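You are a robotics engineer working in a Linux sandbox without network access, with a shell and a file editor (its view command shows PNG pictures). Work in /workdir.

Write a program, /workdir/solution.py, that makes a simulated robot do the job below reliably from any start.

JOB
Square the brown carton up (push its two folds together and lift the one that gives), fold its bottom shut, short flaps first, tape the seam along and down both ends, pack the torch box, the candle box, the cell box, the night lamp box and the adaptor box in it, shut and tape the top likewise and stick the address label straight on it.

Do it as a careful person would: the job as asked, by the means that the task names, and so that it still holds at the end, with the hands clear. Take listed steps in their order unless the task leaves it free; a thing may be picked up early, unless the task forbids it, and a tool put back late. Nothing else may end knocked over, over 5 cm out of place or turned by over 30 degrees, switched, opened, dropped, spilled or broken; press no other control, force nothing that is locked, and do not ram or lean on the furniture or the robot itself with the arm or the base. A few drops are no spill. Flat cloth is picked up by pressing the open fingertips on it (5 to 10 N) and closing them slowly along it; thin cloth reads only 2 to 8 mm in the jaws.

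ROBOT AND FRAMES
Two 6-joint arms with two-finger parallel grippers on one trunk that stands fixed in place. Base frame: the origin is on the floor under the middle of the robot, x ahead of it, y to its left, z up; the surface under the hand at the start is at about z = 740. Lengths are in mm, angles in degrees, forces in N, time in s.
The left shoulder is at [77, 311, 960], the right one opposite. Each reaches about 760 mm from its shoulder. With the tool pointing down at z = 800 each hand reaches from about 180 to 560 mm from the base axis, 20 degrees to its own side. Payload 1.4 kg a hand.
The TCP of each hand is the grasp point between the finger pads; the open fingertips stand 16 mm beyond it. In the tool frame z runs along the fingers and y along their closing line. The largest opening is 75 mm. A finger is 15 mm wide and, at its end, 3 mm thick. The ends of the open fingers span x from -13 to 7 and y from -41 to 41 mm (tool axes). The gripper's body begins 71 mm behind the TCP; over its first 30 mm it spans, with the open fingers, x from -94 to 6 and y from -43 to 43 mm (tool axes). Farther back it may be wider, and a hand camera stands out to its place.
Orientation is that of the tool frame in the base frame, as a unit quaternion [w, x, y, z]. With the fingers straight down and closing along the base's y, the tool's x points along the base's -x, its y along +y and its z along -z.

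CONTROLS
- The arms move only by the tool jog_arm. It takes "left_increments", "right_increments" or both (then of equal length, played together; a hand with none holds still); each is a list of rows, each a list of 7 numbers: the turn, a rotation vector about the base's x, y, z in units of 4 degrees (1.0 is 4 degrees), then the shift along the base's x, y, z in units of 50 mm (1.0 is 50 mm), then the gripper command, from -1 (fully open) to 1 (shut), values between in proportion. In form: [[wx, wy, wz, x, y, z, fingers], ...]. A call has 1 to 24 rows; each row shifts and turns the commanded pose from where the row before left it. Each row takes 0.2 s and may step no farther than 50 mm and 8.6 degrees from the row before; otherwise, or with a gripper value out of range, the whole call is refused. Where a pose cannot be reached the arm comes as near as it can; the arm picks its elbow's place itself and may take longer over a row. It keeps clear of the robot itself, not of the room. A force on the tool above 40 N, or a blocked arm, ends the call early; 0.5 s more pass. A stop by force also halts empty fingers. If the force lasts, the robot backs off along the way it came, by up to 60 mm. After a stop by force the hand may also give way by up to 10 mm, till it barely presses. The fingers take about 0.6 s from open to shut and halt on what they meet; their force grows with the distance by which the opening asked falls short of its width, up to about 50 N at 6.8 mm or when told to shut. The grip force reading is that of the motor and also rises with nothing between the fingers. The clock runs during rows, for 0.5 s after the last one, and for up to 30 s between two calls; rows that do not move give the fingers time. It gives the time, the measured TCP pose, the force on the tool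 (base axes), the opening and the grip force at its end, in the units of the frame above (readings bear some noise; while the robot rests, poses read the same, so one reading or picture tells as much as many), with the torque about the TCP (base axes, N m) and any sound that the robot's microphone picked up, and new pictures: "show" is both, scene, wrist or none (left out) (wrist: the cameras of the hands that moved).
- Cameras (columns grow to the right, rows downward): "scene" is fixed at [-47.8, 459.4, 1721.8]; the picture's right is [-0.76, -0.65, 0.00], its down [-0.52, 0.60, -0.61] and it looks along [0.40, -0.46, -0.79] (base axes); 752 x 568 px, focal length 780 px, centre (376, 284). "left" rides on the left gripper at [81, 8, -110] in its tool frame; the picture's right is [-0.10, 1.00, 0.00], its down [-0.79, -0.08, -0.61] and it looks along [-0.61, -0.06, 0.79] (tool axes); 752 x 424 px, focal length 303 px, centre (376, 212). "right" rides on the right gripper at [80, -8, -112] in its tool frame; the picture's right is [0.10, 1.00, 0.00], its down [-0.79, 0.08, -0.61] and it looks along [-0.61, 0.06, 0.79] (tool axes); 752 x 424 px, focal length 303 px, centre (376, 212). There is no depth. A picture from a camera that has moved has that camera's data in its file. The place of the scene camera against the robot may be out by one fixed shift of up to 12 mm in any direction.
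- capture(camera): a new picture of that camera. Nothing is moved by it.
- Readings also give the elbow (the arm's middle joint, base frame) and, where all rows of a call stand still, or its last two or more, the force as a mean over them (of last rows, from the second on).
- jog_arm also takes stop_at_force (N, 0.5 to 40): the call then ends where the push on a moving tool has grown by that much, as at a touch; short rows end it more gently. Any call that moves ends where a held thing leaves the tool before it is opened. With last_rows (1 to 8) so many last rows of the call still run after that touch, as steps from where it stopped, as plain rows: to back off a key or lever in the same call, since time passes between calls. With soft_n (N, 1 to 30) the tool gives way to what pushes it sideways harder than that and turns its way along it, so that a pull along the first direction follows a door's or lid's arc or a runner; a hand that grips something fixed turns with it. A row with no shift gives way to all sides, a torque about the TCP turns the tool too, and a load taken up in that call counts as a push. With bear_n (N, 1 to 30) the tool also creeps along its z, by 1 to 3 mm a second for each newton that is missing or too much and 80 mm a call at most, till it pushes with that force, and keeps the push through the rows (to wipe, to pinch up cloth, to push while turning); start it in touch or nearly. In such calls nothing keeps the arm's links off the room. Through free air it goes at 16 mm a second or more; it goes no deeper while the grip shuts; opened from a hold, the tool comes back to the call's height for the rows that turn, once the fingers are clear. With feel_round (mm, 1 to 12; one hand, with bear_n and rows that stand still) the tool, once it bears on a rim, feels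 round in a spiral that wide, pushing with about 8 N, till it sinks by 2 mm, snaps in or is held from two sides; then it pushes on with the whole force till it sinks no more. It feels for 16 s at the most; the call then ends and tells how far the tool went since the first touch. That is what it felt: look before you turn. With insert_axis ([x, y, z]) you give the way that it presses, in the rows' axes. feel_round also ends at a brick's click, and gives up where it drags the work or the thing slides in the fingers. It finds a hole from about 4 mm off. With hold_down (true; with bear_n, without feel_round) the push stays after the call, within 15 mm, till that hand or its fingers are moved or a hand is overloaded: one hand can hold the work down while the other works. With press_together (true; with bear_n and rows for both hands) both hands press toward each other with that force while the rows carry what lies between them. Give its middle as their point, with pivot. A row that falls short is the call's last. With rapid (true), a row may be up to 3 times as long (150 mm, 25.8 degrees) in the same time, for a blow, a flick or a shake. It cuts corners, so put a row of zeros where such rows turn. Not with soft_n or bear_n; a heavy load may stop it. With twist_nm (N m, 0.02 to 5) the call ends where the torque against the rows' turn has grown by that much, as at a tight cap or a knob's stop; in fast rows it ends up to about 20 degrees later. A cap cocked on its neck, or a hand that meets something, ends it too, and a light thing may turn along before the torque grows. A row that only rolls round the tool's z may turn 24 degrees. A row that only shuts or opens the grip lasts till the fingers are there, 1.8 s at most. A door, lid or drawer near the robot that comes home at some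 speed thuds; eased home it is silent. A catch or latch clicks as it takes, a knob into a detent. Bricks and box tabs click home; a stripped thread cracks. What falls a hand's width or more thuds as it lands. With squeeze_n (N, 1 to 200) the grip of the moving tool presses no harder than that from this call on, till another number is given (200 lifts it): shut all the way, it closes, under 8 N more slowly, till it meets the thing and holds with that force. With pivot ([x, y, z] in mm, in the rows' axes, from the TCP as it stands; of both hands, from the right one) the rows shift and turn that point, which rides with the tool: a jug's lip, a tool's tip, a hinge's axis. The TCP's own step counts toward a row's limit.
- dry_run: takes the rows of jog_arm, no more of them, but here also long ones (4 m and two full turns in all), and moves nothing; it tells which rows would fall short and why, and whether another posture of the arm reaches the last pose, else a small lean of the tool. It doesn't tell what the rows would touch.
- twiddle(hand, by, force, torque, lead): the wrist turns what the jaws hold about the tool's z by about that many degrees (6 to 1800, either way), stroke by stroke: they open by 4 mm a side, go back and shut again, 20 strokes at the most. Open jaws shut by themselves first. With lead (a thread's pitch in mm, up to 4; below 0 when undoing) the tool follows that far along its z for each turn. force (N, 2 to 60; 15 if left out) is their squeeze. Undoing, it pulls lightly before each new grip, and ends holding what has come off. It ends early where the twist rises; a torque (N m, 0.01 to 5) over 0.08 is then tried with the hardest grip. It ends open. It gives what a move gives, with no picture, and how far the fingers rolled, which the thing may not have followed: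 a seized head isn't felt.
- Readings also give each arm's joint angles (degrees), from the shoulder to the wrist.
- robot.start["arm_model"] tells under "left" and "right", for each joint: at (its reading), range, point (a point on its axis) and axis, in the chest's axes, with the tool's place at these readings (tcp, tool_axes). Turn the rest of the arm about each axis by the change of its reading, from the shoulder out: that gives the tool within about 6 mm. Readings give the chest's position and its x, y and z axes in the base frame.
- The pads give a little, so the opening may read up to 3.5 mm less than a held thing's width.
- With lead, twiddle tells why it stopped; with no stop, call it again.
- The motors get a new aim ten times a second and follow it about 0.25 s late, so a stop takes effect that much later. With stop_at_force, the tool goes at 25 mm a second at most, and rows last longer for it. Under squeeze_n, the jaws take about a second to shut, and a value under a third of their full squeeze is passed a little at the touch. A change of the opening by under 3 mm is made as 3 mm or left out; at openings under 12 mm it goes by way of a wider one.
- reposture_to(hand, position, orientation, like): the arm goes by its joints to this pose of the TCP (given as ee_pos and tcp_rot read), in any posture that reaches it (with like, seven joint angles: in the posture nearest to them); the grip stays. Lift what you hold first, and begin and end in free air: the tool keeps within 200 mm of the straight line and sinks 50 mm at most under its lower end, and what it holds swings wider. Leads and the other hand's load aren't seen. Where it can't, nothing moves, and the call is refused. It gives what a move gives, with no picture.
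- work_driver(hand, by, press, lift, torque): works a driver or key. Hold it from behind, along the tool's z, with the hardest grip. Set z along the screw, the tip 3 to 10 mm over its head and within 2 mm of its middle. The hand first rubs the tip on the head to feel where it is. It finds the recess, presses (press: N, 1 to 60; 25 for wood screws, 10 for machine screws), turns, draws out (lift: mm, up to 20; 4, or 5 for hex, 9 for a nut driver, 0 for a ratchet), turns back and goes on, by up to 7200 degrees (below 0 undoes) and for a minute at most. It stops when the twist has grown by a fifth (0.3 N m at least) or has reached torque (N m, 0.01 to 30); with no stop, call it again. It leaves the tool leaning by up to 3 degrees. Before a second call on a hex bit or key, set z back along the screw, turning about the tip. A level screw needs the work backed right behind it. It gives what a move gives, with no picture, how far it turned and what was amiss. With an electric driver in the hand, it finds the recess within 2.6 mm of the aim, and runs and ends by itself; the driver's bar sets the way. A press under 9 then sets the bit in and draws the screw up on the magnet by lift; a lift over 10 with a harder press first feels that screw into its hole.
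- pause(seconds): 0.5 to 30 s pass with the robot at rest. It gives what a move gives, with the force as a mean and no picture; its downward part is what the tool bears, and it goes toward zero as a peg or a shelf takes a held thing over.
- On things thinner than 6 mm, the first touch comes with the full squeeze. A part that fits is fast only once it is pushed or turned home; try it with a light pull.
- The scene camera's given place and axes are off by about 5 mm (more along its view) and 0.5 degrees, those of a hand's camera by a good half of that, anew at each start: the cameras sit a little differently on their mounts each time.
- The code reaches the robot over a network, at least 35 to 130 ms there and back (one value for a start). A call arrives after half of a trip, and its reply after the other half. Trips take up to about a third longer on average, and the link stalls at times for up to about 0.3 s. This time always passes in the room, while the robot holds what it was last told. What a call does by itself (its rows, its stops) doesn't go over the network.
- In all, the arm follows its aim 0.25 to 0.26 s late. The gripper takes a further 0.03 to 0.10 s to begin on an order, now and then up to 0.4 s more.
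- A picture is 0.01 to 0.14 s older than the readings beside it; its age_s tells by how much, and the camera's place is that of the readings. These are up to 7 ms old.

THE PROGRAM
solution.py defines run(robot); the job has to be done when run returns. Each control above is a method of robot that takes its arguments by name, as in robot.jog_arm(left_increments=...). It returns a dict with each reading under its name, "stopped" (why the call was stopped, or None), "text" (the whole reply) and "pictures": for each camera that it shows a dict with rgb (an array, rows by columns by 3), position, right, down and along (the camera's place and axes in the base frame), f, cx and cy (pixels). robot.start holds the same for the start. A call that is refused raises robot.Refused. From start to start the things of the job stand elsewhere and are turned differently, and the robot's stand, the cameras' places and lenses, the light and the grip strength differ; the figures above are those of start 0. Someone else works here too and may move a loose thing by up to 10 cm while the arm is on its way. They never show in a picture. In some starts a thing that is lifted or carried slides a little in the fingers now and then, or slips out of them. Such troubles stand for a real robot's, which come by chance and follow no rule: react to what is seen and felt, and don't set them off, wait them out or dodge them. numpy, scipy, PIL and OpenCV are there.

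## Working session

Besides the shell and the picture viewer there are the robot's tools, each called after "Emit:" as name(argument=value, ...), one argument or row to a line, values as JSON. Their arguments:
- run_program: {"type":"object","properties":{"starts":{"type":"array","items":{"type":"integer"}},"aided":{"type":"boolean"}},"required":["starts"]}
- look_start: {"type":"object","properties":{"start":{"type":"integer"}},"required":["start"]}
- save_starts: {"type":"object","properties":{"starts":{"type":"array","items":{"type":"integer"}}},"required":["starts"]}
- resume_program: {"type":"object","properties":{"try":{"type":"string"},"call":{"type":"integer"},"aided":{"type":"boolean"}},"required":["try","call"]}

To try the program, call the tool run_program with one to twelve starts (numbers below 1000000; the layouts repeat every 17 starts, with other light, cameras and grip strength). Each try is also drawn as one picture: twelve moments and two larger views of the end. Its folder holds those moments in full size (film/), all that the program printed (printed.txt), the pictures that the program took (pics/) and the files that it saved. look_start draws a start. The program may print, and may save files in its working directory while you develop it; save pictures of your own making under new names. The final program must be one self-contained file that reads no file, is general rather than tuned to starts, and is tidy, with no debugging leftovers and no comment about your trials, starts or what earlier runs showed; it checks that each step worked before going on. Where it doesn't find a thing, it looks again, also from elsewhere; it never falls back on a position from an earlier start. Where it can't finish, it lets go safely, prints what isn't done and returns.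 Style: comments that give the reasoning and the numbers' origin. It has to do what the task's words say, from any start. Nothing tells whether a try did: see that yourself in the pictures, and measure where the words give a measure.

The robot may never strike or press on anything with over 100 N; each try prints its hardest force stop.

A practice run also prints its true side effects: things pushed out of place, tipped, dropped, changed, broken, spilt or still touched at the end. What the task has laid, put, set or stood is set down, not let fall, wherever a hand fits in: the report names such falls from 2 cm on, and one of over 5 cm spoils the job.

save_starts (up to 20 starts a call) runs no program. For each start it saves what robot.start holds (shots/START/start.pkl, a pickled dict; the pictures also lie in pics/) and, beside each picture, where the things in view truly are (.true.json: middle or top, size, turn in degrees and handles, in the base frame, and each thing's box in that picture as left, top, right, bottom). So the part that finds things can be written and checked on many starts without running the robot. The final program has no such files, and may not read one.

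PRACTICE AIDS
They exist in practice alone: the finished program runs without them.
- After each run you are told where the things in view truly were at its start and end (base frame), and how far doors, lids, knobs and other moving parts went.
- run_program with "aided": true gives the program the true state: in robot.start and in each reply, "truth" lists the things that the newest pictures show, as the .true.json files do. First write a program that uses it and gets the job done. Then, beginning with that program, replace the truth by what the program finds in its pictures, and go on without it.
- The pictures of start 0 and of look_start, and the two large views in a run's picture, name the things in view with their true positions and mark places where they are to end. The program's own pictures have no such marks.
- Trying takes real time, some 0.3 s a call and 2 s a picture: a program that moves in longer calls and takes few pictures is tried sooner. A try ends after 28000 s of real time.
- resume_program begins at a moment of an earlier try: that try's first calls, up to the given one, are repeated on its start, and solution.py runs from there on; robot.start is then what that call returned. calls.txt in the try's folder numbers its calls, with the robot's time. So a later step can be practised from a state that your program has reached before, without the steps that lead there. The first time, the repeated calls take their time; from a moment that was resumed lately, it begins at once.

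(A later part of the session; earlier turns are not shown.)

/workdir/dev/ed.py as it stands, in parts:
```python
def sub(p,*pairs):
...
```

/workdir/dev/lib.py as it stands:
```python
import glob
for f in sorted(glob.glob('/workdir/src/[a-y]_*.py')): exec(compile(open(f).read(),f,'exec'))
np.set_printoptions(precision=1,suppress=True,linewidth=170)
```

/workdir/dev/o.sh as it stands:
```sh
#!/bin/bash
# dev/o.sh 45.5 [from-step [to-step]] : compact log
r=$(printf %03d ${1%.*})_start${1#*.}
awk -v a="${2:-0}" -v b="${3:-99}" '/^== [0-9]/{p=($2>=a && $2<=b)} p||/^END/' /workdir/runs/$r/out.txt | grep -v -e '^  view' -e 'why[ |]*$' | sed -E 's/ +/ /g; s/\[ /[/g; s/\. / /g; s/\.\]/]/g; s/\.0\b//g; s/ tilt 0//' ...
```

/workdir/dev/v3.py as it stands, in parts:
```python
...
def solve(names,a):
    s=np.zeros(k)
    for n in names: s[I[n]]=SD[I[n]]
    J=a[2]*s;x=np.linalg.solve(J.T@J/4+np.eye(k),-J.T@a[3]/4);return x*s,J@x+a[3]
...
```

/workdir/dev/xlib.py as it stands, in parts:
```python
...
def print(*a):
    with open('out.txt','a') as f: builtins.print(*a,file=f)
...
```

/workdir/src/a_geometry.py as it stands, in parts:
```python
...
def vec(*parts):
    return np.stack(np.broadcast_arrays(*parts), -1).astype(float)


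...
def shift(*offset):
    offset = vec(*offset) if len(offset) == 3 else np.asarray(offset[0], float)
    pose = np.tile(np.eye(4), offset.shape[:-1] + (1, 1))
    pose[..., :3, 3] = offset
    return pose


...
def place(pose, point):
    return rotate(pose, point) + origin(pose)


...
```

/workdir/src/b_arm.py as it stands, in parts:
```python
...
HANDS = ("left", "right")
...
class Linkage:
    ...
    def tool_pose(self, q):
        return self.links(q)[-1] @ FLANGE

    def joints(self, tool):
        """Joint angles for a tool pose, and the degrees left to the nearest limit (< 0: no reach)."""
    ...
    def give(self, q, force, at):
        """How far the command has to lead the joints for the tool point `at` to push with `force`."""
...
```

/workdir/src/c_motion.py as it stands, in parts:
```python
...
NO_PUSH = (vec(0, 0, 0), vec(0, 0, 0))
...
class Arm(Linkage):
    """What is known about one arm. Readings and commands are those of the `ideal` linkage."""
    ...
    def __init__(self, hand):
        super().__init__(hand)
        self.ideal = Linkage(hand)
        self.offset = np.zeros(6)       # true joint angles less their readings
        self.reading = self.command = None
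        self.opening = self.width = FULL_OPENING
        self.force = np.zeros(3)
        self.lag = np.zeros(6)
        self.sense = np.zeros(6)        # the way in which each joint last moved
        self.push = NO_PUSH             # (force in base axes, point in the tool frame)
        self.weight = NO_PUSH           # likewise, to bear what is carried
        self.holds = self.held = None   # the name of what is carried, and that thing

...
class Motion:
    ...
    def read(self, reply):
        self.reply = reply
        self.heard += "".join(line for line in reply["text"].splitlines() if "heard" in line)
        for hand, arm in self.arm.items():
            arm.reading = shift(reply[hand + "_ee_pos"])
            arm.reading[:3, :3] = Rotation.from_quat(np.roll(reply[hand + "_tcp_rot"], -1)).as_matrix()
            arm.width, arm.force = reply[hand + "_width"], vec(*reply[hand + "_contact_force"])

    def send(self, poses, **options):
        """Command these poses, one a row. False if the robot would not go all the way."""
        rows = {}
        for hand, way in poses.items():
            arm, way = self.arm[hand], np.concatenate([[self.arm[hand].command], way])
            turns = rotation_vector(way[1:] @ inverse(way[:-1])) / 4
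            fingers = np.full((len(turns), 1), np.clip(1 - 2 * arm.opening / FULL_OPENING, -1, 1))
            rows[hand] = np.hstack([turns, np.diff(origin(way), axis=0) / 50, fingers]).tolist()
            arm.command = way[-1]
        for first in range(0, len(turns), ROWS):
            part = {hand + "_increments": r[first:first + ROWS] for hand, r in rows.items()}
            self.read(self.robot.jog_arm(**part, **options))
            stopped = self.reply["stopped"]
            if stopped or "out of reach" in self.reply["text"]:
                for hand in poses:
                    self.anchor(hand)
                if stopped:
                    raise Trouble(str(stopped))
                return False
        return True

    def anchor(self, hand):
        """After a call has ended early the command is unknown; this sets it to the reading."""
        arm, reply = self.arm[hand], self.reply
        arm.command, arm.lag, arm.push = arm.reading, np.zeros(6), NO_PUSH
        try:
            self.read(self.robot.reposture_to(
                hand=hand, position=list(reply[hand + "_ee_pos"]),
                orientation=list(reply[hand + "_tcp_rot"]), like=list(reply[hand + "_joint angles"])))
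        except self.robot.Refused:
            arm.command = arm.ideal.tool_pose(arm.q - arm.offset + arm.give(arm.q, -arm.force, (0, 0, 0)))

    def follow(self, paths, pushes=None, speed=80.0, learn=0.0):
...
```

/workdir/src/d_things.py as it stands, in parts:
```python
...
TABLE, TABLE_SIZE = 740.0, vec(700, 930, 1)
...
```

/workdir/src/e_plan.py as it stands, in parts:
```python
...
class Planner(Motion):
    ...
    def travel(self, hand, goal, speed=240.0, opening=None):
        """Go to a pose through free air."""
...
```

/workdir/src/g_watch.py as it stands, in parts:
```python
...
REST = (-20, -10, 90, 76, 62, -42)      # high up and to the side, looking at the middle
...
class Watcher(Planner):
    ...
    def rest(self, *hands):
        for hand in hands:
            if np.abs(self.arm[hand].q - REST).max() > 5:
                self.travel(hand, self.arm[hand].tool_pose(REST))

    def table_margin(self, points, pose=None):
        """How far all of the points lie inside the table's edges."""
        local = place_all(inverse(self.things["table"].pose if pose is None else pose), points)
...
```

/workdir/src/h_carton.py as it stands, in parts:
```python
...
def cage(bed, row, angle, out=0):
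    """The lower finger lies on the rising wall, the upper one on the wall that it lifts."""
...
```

```bash
cd /workdir; W=190 dev/o.sh 49.22 12 70; sed -n 60,80p runs/049_start18/out.txt | cut -c1-190; ls runs/050*/ runs/051*/ | head -40
```

```text
END 0 squaring the carton: stopped in row 4 (right hand): the force on the tool passed its limit at 40 N (the readings are from after the stop); the commanded pose is now the measured one

  plan stand the carton [427.7  50.7 -39.5] risk 0.47
     why | | | | | | | |
  plan slide the carton [-0.6 -2.2  0.7 -3.   2.   0.6] risk 0.00
  view left 0.96 [-178.1  263.3  262.5] [ 20.  -5. 123.  46.  87. -15.]
  view right 1.00 [-219.3 -318.4  375.1] [ 34. -28. 115.  62. 110. -23.]
   see #154 carton 0.94 [396.  18. 747.] -110.7 c 2.9 [0. 0. 0. 0.] err [ 1.  0. -0.] | [418, 94, 742] yaw -110.0 tilt 0 lw=2 rw=2
  plan stand the carton [431.3  49.9 -39.8] risk 0.46
     why | | | | | | | |
  plan square up [ 17.    0.2  -1.6 -10.  -25.7] risk 0.06
   see #159 carton 0.89 [394.  20. 748.] -110.4 c 2.4 [ 1. -2. -0. -0.] err [-1.  2.  1.] | [418, 94, 742] yaw -110.0 tilt 0 lw=2 rw=2
  slid [-124.9   -0.9    7.4]
  pin 2.3 7.0 -0.5 3.1
   #170 [421, 93, 742] yaw -111.0 tilt 0 lw=2 rw=2
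  >> 175 stopped in row 4 (right hand): the force on the tool passed its limit at 40 N (the readings are from after the stop); the commanded pose is now the measured one
!! TROUBLE stopped in row 4 (right hand): the force on the tool passed its limit at 40 N (the readings are from after the stop); the commanded pose is now the measured one
   #177 [424, 92, 742] yaw -112.0 tilt 0 lw=2 rw=2
  view left 1.00 [-182.8  224.3  315.6] [ 27.  -1. 110.  61.  96.  -8.]
  >> 182 left hand out of reach, approached as far as the arm can: row 3 (row 3: joint 4 at its end (1 is at the shoulder); short by 22.0 mm and 4.0 degrees)
  view right 1.00 [-222.9 -362.5  473.2] [ 57. -48. 120.  55. 136. -65.]
   see #188 carton 0.98 [406.  12. 747.] -115.8 c 2.6 [0. 0. 0. 0.] err [ 0. -2. -0.] | [435, 87, 742] yaw -115.0 tilt 0 lw=2 rw=2
  plan stand the carton [429.3  50.8 -39.3] risk 0.46
runs/050_start22/:
calls.txt
film
film.png
glances.pkl
out.txt
pics
printed.txt
shots.pkl
solution.py
state_0.pkl
state_1.pkl
state_10.pkl
state_11.pkl
state_12.pkl
state_13.pkl
state_14.pkl
state_2.pkl
state_3.pkl
state_4.pkl
state_5.pkl
state_6.pkl
state_7.pkl
state_8.pkl
state_9.pkl

runs/051_start22/:
calls.txt
film
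film.png
glances.pkl
out.txt
pics
printed.txt
shots.pkl
solution.py
state_0.pkl
trace.pkl
```

```bash
cd /workdir; cp -r src /workdir/dev/src_049; cat dev/ed.py; cat > /tmp/e1.py <<'EOF'
exec(open('/workdir/dev/ed.py').read())
sub('c_',
'''                for hand in poses:
                    self.anchor(hand)
''','''                for hand in HANDS if stopped else poses:
                    self.anchor(hand)
''',
'''        self.reading = self.command = None
''','''        self.reading = self.command = None
        self.anchored = False           # whether the command is known, not just estimated
''',
'''        arm.command, arm.lag, arm.push = arm.reading, np.zeros(6), NO_PUSH
''','''        arm.command, arm.lag, arm.push, arm.anchored = arm.reading, np.zeros(6), NO_PUSH, True
''',
'''        except self.robot.Refused:
''','''        except self.robot.Refused:
            arm.anchored = False
''')
sub('g_','''                self.travel(hand, self.arm[hand].tool_pose(REST))
''','''                self.travel(hand, self.arm[hand].tool_pose(REST))
            if not self.arm[hand].anchored:
                self.anchor(hand)
''')
EOF
python /tmp/e1.py; sed -n 12,40p runs/050_start22/out.txt | cut -c1-170; grep -n "REFUSED" runs/049*/out.txt runs/050*/out.txt | cut -c1-220 | head
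```

```text
def sub(p,*pairs):
    import glob
    p=(glob.glob('/workdir/src/'+p+'*') or ['/workdir/'+p])[0];s=open(p).read()
    for a,b in zip(pairs[::2],pairs[1::2]):
        if isinstance(a,tuple): i=s.index(a[0]);j=s.index(a[1],i) if a[1] else len(s);s=s[:i]+b+s[j:]
        else:
            assert a in s,(p,a);s=s.replace(a,b)
    open(p,'w').write(s)
== 0 squaring the carton call 41 t=117 cpu=15
  view left 1.00 [-198.6  243.8  326.8] [ 37.   0. 104.  62. 104.  -2.]
  view right 1.00 [-187.7 -232.8  334.1] [ 33.  -6. 113.  57. 119. -16.]
   see #46 carton 0.94 [412. -40. 745.] -90.0 c 1.5 [0. 0. 0. 0.] err [-0. -1. -0.] | [410, 35, 742] yaw -90.0 tilt 0 lw=2 rw=2
  plan stand the carton [429.  -10.3 -39.5] risk 0.24
  plan square up [ 17.   -2.4  20.6  19.1 -38.7] risk 0.04
   see #51 carton 0.97 [416. -39. 746.] -90.6 c 1.4 [0. 2. 0. 2.] err [ 5. -0. -0.] | [410, 35, 742] yaw -90.0 tilt 0 lw=2 rw=2
  slid [-124.9   20.4    7.2]
  pin 0.7 7.0 -0.7 2.9
   #61 [410, 35, 742] yaw -90.0 tilt 0 lw=2 rw=2
   13 [ 3. -6. -2.] 42.3
   25 [ 7. -4. -1.] 42.3
   36 [ 5. -0. -1.] 42.3
   #70 [414, 42, 742] yaw -88.0 tilt 0 bbf=2 lw=35 rw=35
  view left 1.00 [-212.3  243.6  318.8] [ 37.  -6. 107.  59.  96.  -2.]
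  view right 1.00 [-217.  -285.   362.2] [ 24. -23. 113.  61. 111. -23.]
   see #78 carton 0.96 [420. -30. 759.] -88.0 c 12.0 [0. 0. 0. 0.] err [ 1.  1. -0.] | [414, 42, 742] yaw -88.0 tilt 0 lw=12 rw=12
  plan square up [ 17.5   8.8   0.    3.6 -25.7] risk 0.04
   see #83 carton 0.95 [418. -30. 758.] -88.0 c 11.5 [-0.  0. -1. -0.] err [-1.  1. -0.] | [414, 42, 742] yaw -88.0 tilt 0 lw=12 rw=12
   25 [-2.  9.  9.] 41.8
   37 [-1.  7.  8.] 42.3
   50 [-1.  5.  5.] 42.6
   62 [-0. -1. -4.] 43.8
   75 [  0.  -5. -11.] 52.5
   87 [  3.  -5. -17.] 66.4
   100 [ -2.   3. -12.] 73.7
   #97 [415, 55, 743] yaw -88.0 tilt 1 lw=88 rw=88
   112 [-2. -1.  2.] 66.7
   124 [-1. -3.  4.] 70.2
runs/049_start18/out.txt:258:  >> REFUSED 451 reposture_to it found no way there; nothing moved
runs/050_start22/out.txt:447:  >> REFUSED 808 reposture_to it found no way there; nothing moved
```

```bash
cd /workdir; for r in 049_start18 049_start22 049_start31 049_start33 051_start22 045_start5; do echo "--- $r"; grep -n "gauge\|plan square up\|TROUBLE stopped\|^   13 \|^  pin " runs/$r/out.txt | cut -c1-130 | head -16; done; cat src/b_arm.py
```

```text
--- 049_start18
1:gauge [-3.7  6.4  0. ] -0.1 [-0.7  0.6  0.  -1.2 -2.4  1.3] [-0.2  1.   0.5  1.2  1.2  1.5]
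16:  plan square up [ 17.   -1.   14.1 -10.  -23.2 134.3  91.3 -20.4] risk 0.64
39:  plan square up [ 17.   -0.7  10.  -10.  -11.9] risk 0.06
42:  pin 2.2 7.0 0.6 3.0
44:   13 [ 2. -7. -3.] 42.9
52:  plan square up [ 18.1  -0.5  -1.7   4.1  -4.2 -14.4 -14.6   0.8] risk 0.13
59:  plan square up [ 17.9  -1.4   5.9 -10.  -14.2 -15.1 -21.1   5.4] risk 0.10
68:  plan square up [ 17.    0.2  -1.6 -10.  -25.7] risk 0.06
71:  pin 2.3 7.0 -0.5 3.1
74:!! TROUBLE stopped in row 4 (right hand): the force on the tool passed its limit at 40 N (the readings are from after the stop)
82:  plan square up [ 17.   -4.7  19.4 -10.  -17.5] risk 0.05
85:  pin 2.2 7.0 0.9 3.0
87:   13 [ 1. -5. -2.] 42.2
94:  plan square up [ 11.4   7.9   0.   -0.1 -16.2] risk 0.02
121:!! TROUBLE stopped in row 5 (right hand): the held thing left the tool; the commanded pose is now the measured one
182:!! TROUBLE stopped in row 7 (right hand): the held thing left the tool; the commanded pose is now the measured one
--- 049_start22
1:gauge [-2.1 -1.4  0. ] 0.1 [ 0.5  0.7 -1.  -0.5  1.7  0.2] [-0.2  0.7 -0.   0.4 -0.2  0.4]
17:  plan square up [ 17.   -2.6  21.4  18.2 -39.9] risk 0.04
20:  pin 0.8 7.0 2.3 2.9
23:!! TROUBLE stopped in row 4 (right hand): the force on the tool passed its limit at 40 N (the readings are from after the stop)
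29:  plan square up [ 17.   -2.2  21.1  17.6 -40.7] risk 0.03
32:  pin 0.9 7.0 -0.7 2.8
35:!! TROUBLE stopped in row 4 (right hand): the force on the tool passed its limit at 40 N (the readings are from after the stop)
41:  plan square up [ 17.1  -3.4  20.2  18.  -41. ] risk 0.03
45:  pin 0.7 7.0 -1.2 2.9
47:   13 [ 6. -7. -3.] 42.0
54:  plan square up [ 20.8   6.5   0.    6.4 -33.1] risk 0.05
63:!! TROUBLE stopped in row 4 (right hand): the force on the tool passed its limit at 40 N (the readings are from after the stop)
--- 049_start31
1:gauge [-1.3 -0.8  0. ] -0.3 [ 0.  -0.1  0.7  1.3  1.1 -1. ] [ 0.3  1.  -1.1 -1.2  0.8 -0.9]
16:  plan square up [ 17.1  -4.3  25.1  16.  -34.4  30.7 -43.4 -15.6] risk 0.12
27:  plan square up [ 18.1  -9.1  14.9  16.  -33.2  35.6  -9.1 -12.9] risk 0.15
43:  plan square up [ 17.   -3.   21.5  12.4 -39.6] risk 0.17
46:  pin 1.7 7.0 1.0 2.7
48:   13 [  7. -13.  -6.] 42.1
55:  plan square up [  5.    6.9   0.    7.5 -15.7] risk 0.12
137:!! TROUBLE stopped in row 5 (right hand): the held thing left the tool; the commanded pose is now the measured one
--- 049_start33
1:gauge [-10.8  -1.4   0. ] 0.5 [-1.   0.3 -0.2 -5.3 -3.9 -1.2] [-0.4  0.8 -0.3 -0.6  0.3 -1. ]
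17:  plan square up [ 17.1  -2.6  20.6  17.8 -38.8] risk 0.03
20:  pin 1.9 7.0 0.9 2.8
22:   13 [  3. -12.  -5.] 42.0
29:  plan square up [ 14.8  11.3   0.    8.9 -20.5] risk 0.03
--- 051_start22
6:  plan square up [ 17.   -2.5  21.8  18.1 -40.1] risk 0.04
9:  pin 1.0 7.0 2.9 8.0
--- 045_start5
1:gauge [-4.9 -0.1  0. ] 0.3 [ 0.4  0.9 -1.2 -0.4  1.6  0.3] [-0.4  0.7 -0.2  0.6 -0.2 -0.3]
17:  plan square up [ 17.1  -2.6  20.6  34.2  16.2 -40.9] risk 0.04
19:  pin 0.5 7.0 -0.4 2.9
21:   13 [ 7.8 -9.2 -2.8] [-124.2   23.3    3.1]
30:  plan square up [ 10.8  -7.5   0.   34.1   3.  -19.5] risk 0.01
74:!! TROUBLE stopped in row 1 (left hand): the arm was blocked (hand on something outside); the commanded pose is now the measure
# ---------------------------------------------------------------------------------------------
# The arms. Link lengths and ranges are those of robot.start["arm_model"]; its third joint never
# moves and is left out. The elbow stops at about 20 degrees, short of its listed range.
# ---------------------------------------------------------------------------------------------

HANDS = ("left", "right")
OTHER = {"left": "right", "right": "left"}
MIRROR = {"left": -1.0, "right": 1.0}
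ARM_BASE = {"left": vec(60, 300, 960), "right": vec(60, -300, 960)}
JOINT_LOW = vec(-148, -88, 20, -88, 2, -118)
JOINT_HIGH = vec(173, 118, 165, 88, 178, 118)
FLANGE = ry(90) @ shift(44, 0, 166.3)       # from the wrist's centre to the TCP
STIFFNESS = vec(80, 80, 80, 10, 10, 10)     # N m per radian: reported force over the joints' lag
DOWN = ry(180)                              # fingers down, camera on the robot's side
TIP = 16.0                                  # the fingertips lie this far beyond the TCP
FULL_OPENING = 75.0


def _row(start, end, count):
    return np.linspace(start, end, count)


# Balls (x, y, z, radius) that fill the hand, measured in pictures of one hand taken by the other.
# A finger is a wedge, straight on the camera's side; its y counts from its inner face.
FINGER = np.vstack([_row((7 - r, y, z, r), (back, y, z, r), count) for z, y, r, back, count in (
    (13.5, 1, 2.5, -5, 3), (7, 1.5, 3, -10, 3), (0, 2, 3.5, -15, 4), (-8, 3, 4, -21, 4),
    (-18, 4.5, 5.5, -29, 4), (-30, 6.5, 7, -40, 4), (-44, 9, 9.5, -62, 5), (-60, 11, 12, -81, 5))])
PALM = np.vstack(
    [_row((x, -33, -79, 11), (x, 33, -79, 11), 4) for x in (-84, -44, -4)]      # finger rails
    + [_row((-44, 0, -105, 31), (-44, 0, -166, 31), 3), [(-78, 0, -95, 17)],    # motors
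       _row((-6, 0, -122, 8), (64, 0, -120, 8), 6), [(86, 0, -117, 21)]])       # stalk and camera
ARM = ((1, _row((0, 0, 90, 35), (0, 0, 264, 45), 4)),                           # (link, its balls)
       (2, _row((40, 0, 50, 36), (245, 0, 60, 36), 6)),
       (3, np.array([(76, 0, 58, 38), (33, 0, 28, 36)], float)))


def hand_balls(opening):
    finger = FINGER + [0, opening / 2, 0, 0]
    return np.vstack([finger, finger * [1, -1, 1, 1], PALM])


def move_balls(pose, balls):
    centres = place_all(pose, balls[:, :3])
    return np.concatenate([centres, np.broadcast_to(balls[:, 3:], centres.shape[:-1] + (1,))], -1)


def gaps(balls, blocks):
    """For each ball, its distance from the nearest block. A block is (pose, half sizes)."""
    centres, nearest = balls[..., :3].astype(np.float32), np.float32(500)
    for pose, half in blocks:
        pose = pose.astype(np.float32)
        d = np.abs((centres - origin(pose)[..., None, :]) @ pose[..., :3, :3]) - np.float32(half)
        x, y, z = np.moveaxis(d, -1, 0)
        outside = np.sqrt(np.maximum(x, 0) ** 2 + np.maximum(y, 0) ** 2 + np.maximum(z, 0) ** 2)
        nearest = np.minimum(nearest, outside + np.minimum(np.maximum(np.maximum(x, y), z), 0))
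    return nearest - balls[..., 3]


def gap_between(a, b):
    """The distance between two sets of balls."""
    a, b = a.astype(np.float32), b.astype(np.float32)
    pa, pb = a[..., :3], b[..., :3]
    square = ((pa**2).sum(-1)[..., :, None] + (pb**2).sum(-1)[..., None, :]
              - 2 * pa @ np.swapaxes(pb, -1, -2))
    return (np.sqrt(np.abs(square)) - a[..., :, None, 3] - b[..., None, :, 3]).min((-1, -2))


class Linkage:
    """The geometry of one arm."""

    least_bend = 0.0

    def __init__(self, hand, error=np.zeros(6)):
        self.mirror, self.base = MIRROR[hand], shift(ARM_BASE[hand]) @ twist(error)

    def links(self, q):
        """The frame after each of the six joints."""
        q, s = np.moveaxis(np.asarray(q, float), -1, 0), self.mirror
        frames = [self.base @ rz(s * q[0])]
        for step in (shift(20, 0, 0) @ ry(q[1]), shift(0, 0, 264) @ ry(q[2] - 90),
                     shift(245, 0, 60) @ ry(q[3]), shift(74, 0, 0) @ rz(s * (90 - q[4])), rx(s * q[5])):
            frames.append(frames[-1] @ step)
        return frames

    def tool_pose(self, q):
        return self.links(q)[-1] @ FLANGE

    def joints(self, tool):
        """Joint angles for a tool pose, and the degrees left to the nearest limit (< 0: no reach)."""
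        s, wrist = self.mirror, inverse(self.base) @ tool @ inverse(FLANGE)
        x, y, z = np.moveaxis(origin(wrist), -1, 0)
        azimuth = atan2(y, x)
        m = rz(-azimuth) @ wrist
        yaw = np.degrees(np.arcsin(np.clip(m[..., 1, 0], -1, 1)))
        pitch = wrap(atan2(-m[..., 2, 0], m[..., 0, 0]) - 60) + 60
        roll = atan2(-m[..., 1, 2], m[..., 1, 1])
        out, up = np.hypot(x, y) - 20 - 74 * cos(pitch), z + 74 * sin(pitch)
        upper, fore, span = 264.0, np.hypot(245, 60), np.hypot(out, up)
        bend = np.degrees(np.arccos(np.clip((span**2 - upper**2 - fore**2) / (2 * upper * fore), -1, 1)))
        lacking = np.maximum(0, self.least_bend - bend)
        bend = bend + lacking
        shoulder = atan2(out, up) - atan2(fore * sin(bend), upper + fore * cos(bend))
        elbow = bend + atan2(60, 245)
        q = vec(s * azimuth, shoulder, elbow, pitch + 90 - shoulder - elbow, 90 - s * yaw, s * roll)
        return q, self.spare(q) - lacking - np.maximum(0, span - upper - fore) / 3

    def spare(self, q):
        return np.minimum(q - JOINT_LOW, JOINT_HIGH - q).min(-1)

    def give(self, q, force, at):
        """How far the command has to lead the joints for the tool point `at` to push with `force`."""
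        s, frames = self.mirror, self.links(q)
        point = place(frames[-1] @ FLANGE, at)
        axes = ((2, s), (1, 1), (1, 1), (1, 1), (2, -s), (0, s))
        torque = [sign * (np.cross(f[..., :3, axis], point - origin(f)) * force).sum(-1) / 1000
                  for f, (axis, sign) in zip(frames, axes)]
        return np.degrees(vec(*torque) / STIFFNESS)

    def balls(self, q, opening, load=None):
        """The balls of fingers, palm, arm and whatever it carries, in this order."""
        frames = self.links(q)
        tool = frames[-1] @ FLANGE
        parts = [move_balls(tool, hand_balls(opening))] + [move_balls(frames[i], b) for i, b in ARM]
        return np.concatenate(parts + ([] if load is None else [move_balls(tool, load)]), -2)
```

```bash
cd /workdir; export OMP_NUM_THREADS=1 OPENBLAS_NUM_THREADS=1; cat > /tmp/t1.py <<'EOF'
exec(open('dev/lib.py').read())
np.set_printoptions(precision=2,suppress=True)
a=Arm('right');bed=shift(410,35,TABLE)
for row in (vec(17,0,20,18,-40),vec(17,0,0,-10,-25)):
  for ang,out in ((2,20),(75,0),(100,0)):
    pose,spot=cage(bed,row,ang,out);q=a.joints(pose)[0]
    C=np.array([(place(a.tool_pose(q+a.give(q,0.01*f,spot)),spot)-place(pose,spot))/0.01 for f in np.eye(3)]).T
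    w,v=np.linalg.eigh((C+C.T)/2);print(ang,q,'k',1/w,'dir',v[:,0], 'F if stuck',np.linalg.solve(C,vec(0,20,0))+(0,3.5,-3),'lead',C@vec(0,3.5,-3),C@vec(0,0,-3))
EOF
python /tmp/t1.py; sed -n 58,68p runs/049_start22/calls.txt | cut -c1-250
```

```text
2 [ -3.85  28.74 133.61  -1.63  55.28   8.01] k [1.31 0.21 0.1 ] dir [ 0.29  0.46 -0.84] F if stuck [  3.27  12.44 -11.49] lead [-10.63   9.89  -1.92] [-6.18 -4.05 -6.64]
75 [ 20.28   9.4  123.05  16.91  67.49  31.94] k [0.92 0.19 0.11] dir [-0.3  -0.53  0.8 ] F if stuck [ 1.94 11.26 -9.33] lead [-7.21  8.56 -2.78] [ -7.79  -6.64 -10.53]
100 [ 31.76  14.89 112.99  21.86  77.93  39.45] k [0.73 0.18 0.1 ] dir [-0.29 -0.46  0.84] F if stuck [ 0.96  9.11 -7.57] lead [-4.98 11.63 -2.09] [ -7.76  -7.58 -10.94]
2 [-1.72 48.45 97.39 47.52 55.66 -9.05] k [0.56 0.21 0.13] dir [ 0.04 -0.51  0.86] F if stuck [-0.01  9.44 -6.09] lead [ 0.45 10.17 -3.1 ] [ 1.08 -4.11 -7.9 ]
75 [17.19 33.99 88.69 57.75 55.39 14.06] k [0.5  0.19 0.14] dir [-0.07  0.55 -0.83] F if stuck [-0.37  9.17 -5.87] lead [ 1.79 10.59 -3.73] [ 0.52 -4.52 -8.99]
100 [26.59 38.39 78.72 59.79 61.15 24.94] k [0.43 0.18 0.14] dir [ 0.08 -0.47  0.88] F if stuck [-0.45  8.16 -5.15] lead [ 2.6  13.29 -4.31] [ 0.4  -4.2  -9.21]
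58 89.0 s jog_arm
59 90.2 s jog_arm
60 91.5 s jog_arm
61 91.6 s capture
62 92.5 s jog_arm
63 93.3 s jog_arm
64 94.4 s jog_arm
65 95.3 s jog_arm
66 96.6 s jog_arm
67 97.3 s reposture_to
68 97.3 s capture
```

```bash
cd /workdir; sed -n 139,175p runs/049_start18/out.txt | grep -v "view\|why" | cut -c1-200; echo; awk '/^== 2/,/^== 3/' runs/050_start22/out.txt | grep -v "view\|why" | tail -18 | cut -c1-200; echo; sed -n 76,92p runs/049_start33/out.txt | grep -v "view\|why" | cut -c1-200
```

```text
== 2 folding its bottom call 298 t=478 cpu=49
  plan fold the flaps [ 28.   14.9  -3.7   3.  -23.7 -79.4  -0.1  28.   13.6  38.3  18.    0.2  47.4  -2.9] risk 0.86
   see #304 carton 0.95 [431.  49. 868.] -38.9 c 87.2 [-0. -1. -2.  1.] err [-0. -1.  2.] | [377, -2, 866] yaw -39.0 tilt 90 btf=2 lw=87 rw=87
    6 l [-3. -0. -1.] 3.0 r [-7. -6. -1.] 2.0
    20 l [ 6.  1. -4.] 4.7 r [ 7. -4. -7.] 4.1
   #309 [374, -2, 866] yaw -40.0 tilt 90 btf=2 lbf=13 lw=85 rbf=10 rw=85
    40 l [ 2.  1. -6.] 5.4 r [ 9. -1. -8.] 6.7
   #311 [375, -1, 866] yaw -40.0 tilt 90 btf=2 lbf=39 lw=85 rbf=28 rw=85
    60 l [ 2.  3. -7.] 6.1 r [ 1. -1. -6.] 6.8
    80 l [-2.  2.  8.] 5.4 r [-16.  -6.  12.] 2.1
    100 l [-4.  2.  2.] 4.3 r [ 1. -3. 10.] 2.3
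    120 l [-5.  0. -2.] 2.7 r [ 6. -1.  5.] 4.1
    135 l [ 3. -0. -1.] 3.5 r [ 2.  4. -5.] 4.7
    150.0 l [-2.  0. -2.] 2.8 r [-3.  3. -4.] 4.0
    150.0 l [-3. -0. -2.] 2.1 r [-4.  3. -3.] 2.6
   #319 [375, -1, 866] yaw -40.0 tilt 90 bbf=-2 btf=2 fbf=-2 lbf=147 lw=87 rbf=153 rw=87
   see #326 carton 0.92 [431.  50. 865.] -40.2 c 87.7 [92. -2. 93. -1.] err [ 2.  1. -1.] | [374, -2, 866] yaw -40.0 tilt 90 bbf=-2 lbf=93 lw=87 rbf=94 rw=87
  plan fold the flaps [ 17.9  50.  -28.5 -24.6  -0.3 -39.8  -3.   12.1  46.6   4.2  16.   -3.3 -82.2  -2.9] risk 0.17
   see #332 carton 0.97 [429.  50. 867.] -40.2 c 87.5 [90. -2. 90. -2.] err [-1.  2.  1.] | [374, -2, 866] yaw -40.0 tilt 90 bbf=-2 lbf=93 lw=87 rbf=94 rw=87
    4 l [-5.  6. -1.] 2.6 r [-3. -1. -1.] 3.0
    12 l [ 5.  4. -5.] 4.1 r [ 3. -1. -6.] 3.9
    25 l [11.  3. -8.] 7.4 r [ 11.  -1. -12.] 7.2
   #340 [377, 2, 866] yaw -39.0 tilt 90 bbf=12 fbf=10 lbf=89 lw=87 rbf=92 rw=87
    42 l [ 5.  3. -8.] 8.9 r [  8.  -2. -15.] 9.8
   #342 [378, 3, 866] yaw -39.0 tilt 90 bbf=40 fbf=29 lbf=89 lw=87 rbf=92 rw=87
    60 l [ -7.   3. -12.] 6.7 r [ -4.  -5. -14.] 8.5
    72 l [-9.  2.  0.] 4.1 r [-7. -2. -6.] 6.2
    82 l [-3.  2.  1.] 3.2 r [-3.  4. -7.] 5.4
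    89.0 l [3. 0. 2.] 4.0 r [1. 0. 1.] 5.8
    89.0 l [3. 0. 2.] 4.8 r [1. 1. 1.] 6.1
   #348 [379, 6, 866] yaw -39.0 tilt 90 bbf=90 btf=3 fbf=90 lbf=90 lw=87 rbf=92 rw=87
   see #355 carton 0.91 [435.  56. 866.] -39.7 c 87.4 [91. 53. 91. 51.] err [ 2.  1. -1.] | [378, 4, 866] yaw -39.0 tilt 90 bbf=53 btf=2 fbf=53 lbf=89 lw=87 rbf=92 rw=87

   #149 [369, -57, 866] yaw -39.0 tilt 90 bbf=-3 fbf=-2 ftf=2 lbf=147 lw=88 rbf=152 rw=88
   see #156 carton 0.94 [422.  -0. 864.] -39.1 c 87.0 [93. -3. 94. -1.] err [ 1. -0. -2.] | [368, -58, 866] yaw -39.0 tilt 90 bbf=-3 fbf=-2 lbf=95 lw=87 rbf=96 rw=87
  plan fold the flaps [  4.1  49.  -23.9 -20.1  -0.1 -71.5  -2.5   8.4  34.7  12.1  30.7  -2.1 -45.2  -2.8] risk 0.17
   see #162 carton 0.97 [421.  -1. 865.] -38.9 c 87.2 [92. -3. 88. -2.] err [-0. -1. -0.] | [368, -58, 866] yaw -39.0 tilt 90 bbf=-3 fbf=-2 lbf=95 lw=87 rbf=96 rw=87
    4 l [-5.  4. -4.] 2.5 r [-6. -2. -2.] 2.2
    12 l [ 3.  4. -4.] 3.5 r [ 4. -2. -8.] 3.4
    25 l [11.  4. -7.] 6.9 r [ 11.  -3. -13.] 6.6
   #168 [367, -57, 866] yaw -39.0 tilt 90 bbf=9 fbf=10 lbf=89 lw=87 rbf=91 rw=87
    42 l [ 7.  4. -8.] 9.1 r [ 10.  -6. -15.] 9.7
   #170 [368, -57, 866] yaw -39.0 tilt 90 bbf=32 btf=2 fbf=26 lbf=89 lw=87 rbf=91 rw=87
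    60 l [-6.  4. -8.] 7.3 r [ -9.  -8. -13.] 7.0
    72 l [-7.  3.  3.] 5.2 r [-9. -6. -3.] 4.4
    82 l [-2.  3.  3.] 4.6 r [-2. -4. -2.] 3.8
    89.0 l [1. 0. 2.] 4.9 r [-2. -2. -4.] 3.4
    89.0 l [1. 0. 1.] 5.1 r [-2. -0. -5.] 2.9
   #176 [369, -55, 866] yaw -39.0 tilt 90 bbf=90 btf=3 fbf=90 lbf=90 lw=88 rbf=91 rw=88
   see #183 carton 0.93 [423.   3. 864.] -39.1 c 87.6 [89. 53. 89. 51.] err [ 1.  0. -2.] | [369, -55, 866] yaw -39.0 tilt 90 bbf=53 btf=3 fbf=53 lbf=89 lw=87 rbf=91 rw=87
== 3 taping its bottom call 183 t=347 cpu=36

  plan fold the flaps [ 22.3  50.  -33.3 -27.6  -0.  -13.4  -2.   28.   50.    2.1  22.   23.5   1.3  -3. ] risk 0.20
   see #166 carton 0.90 [447.  -9. 867.] -42.6 c 88.0 [87. -3. 85. -0.] err [-0.  3.  1.] | [383, -64, 866] yaw -41.0 tilt 90 lbf=86 lw=88 rbf=92 rw=88
    4 l [-4.  4. -2.] 2.8 r [-3.  0. -1.] 3.2
    12 l [ 4.  4. -3.] 3.9 r [ 4. -1. -5.] 4.3
    25 l [11.  3. -5.] 7.2 r [ 11.  -2. -16.] 7.6
   #174 [383, -65, 866] yaw -41.0 tilt 90 bbf=12 fbf=10 lbf=86 lw=88 rbf=92 rw=88
    42 l [  1.   4. -11.] 7.6 r [  9.  -4. -17.] 10.0
   #176 [388, -60, 866] yaw -41.0 tilt 90 bbf=49 btf=6 fbf=21 ftf=-3 lbf=86 lw=88 rbf=92 rw=88
    60 l [-18.   6.  -3.] 2.1 r [ 4. -2.  5.] 10.0
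    72 l [-2.  6.  9.] 2.0 r [22. -3. 23.] 10.0
    82 l [8. 5. 7.] 4.5 r [31. -3. 20.] 10.0
    89.0 l [8. 5. 7.] 6.8 r [38.  0. 20.] 10.0
    89.0 l [-4.  6. 10.] 5.7 r [37.  1. 19.] 10.0
   #182 [433, -17, 865] yaw -38.0 tilt 91 bbf=69 btf=19 ftf=-14 lbf=87 lw=88 rbf=92 rw=88
   see #189 carton 0.94 [470.  31. 865.] -30.0 c 87.6 [91. 38. 87.  5.] err [-0.  2. -0.] | [418, -33, 866] yaw -29.0 tilt 90 bbf=38 btf=8 fbf=4 lbf=86 lw=88 rbf=92 rw=88
```

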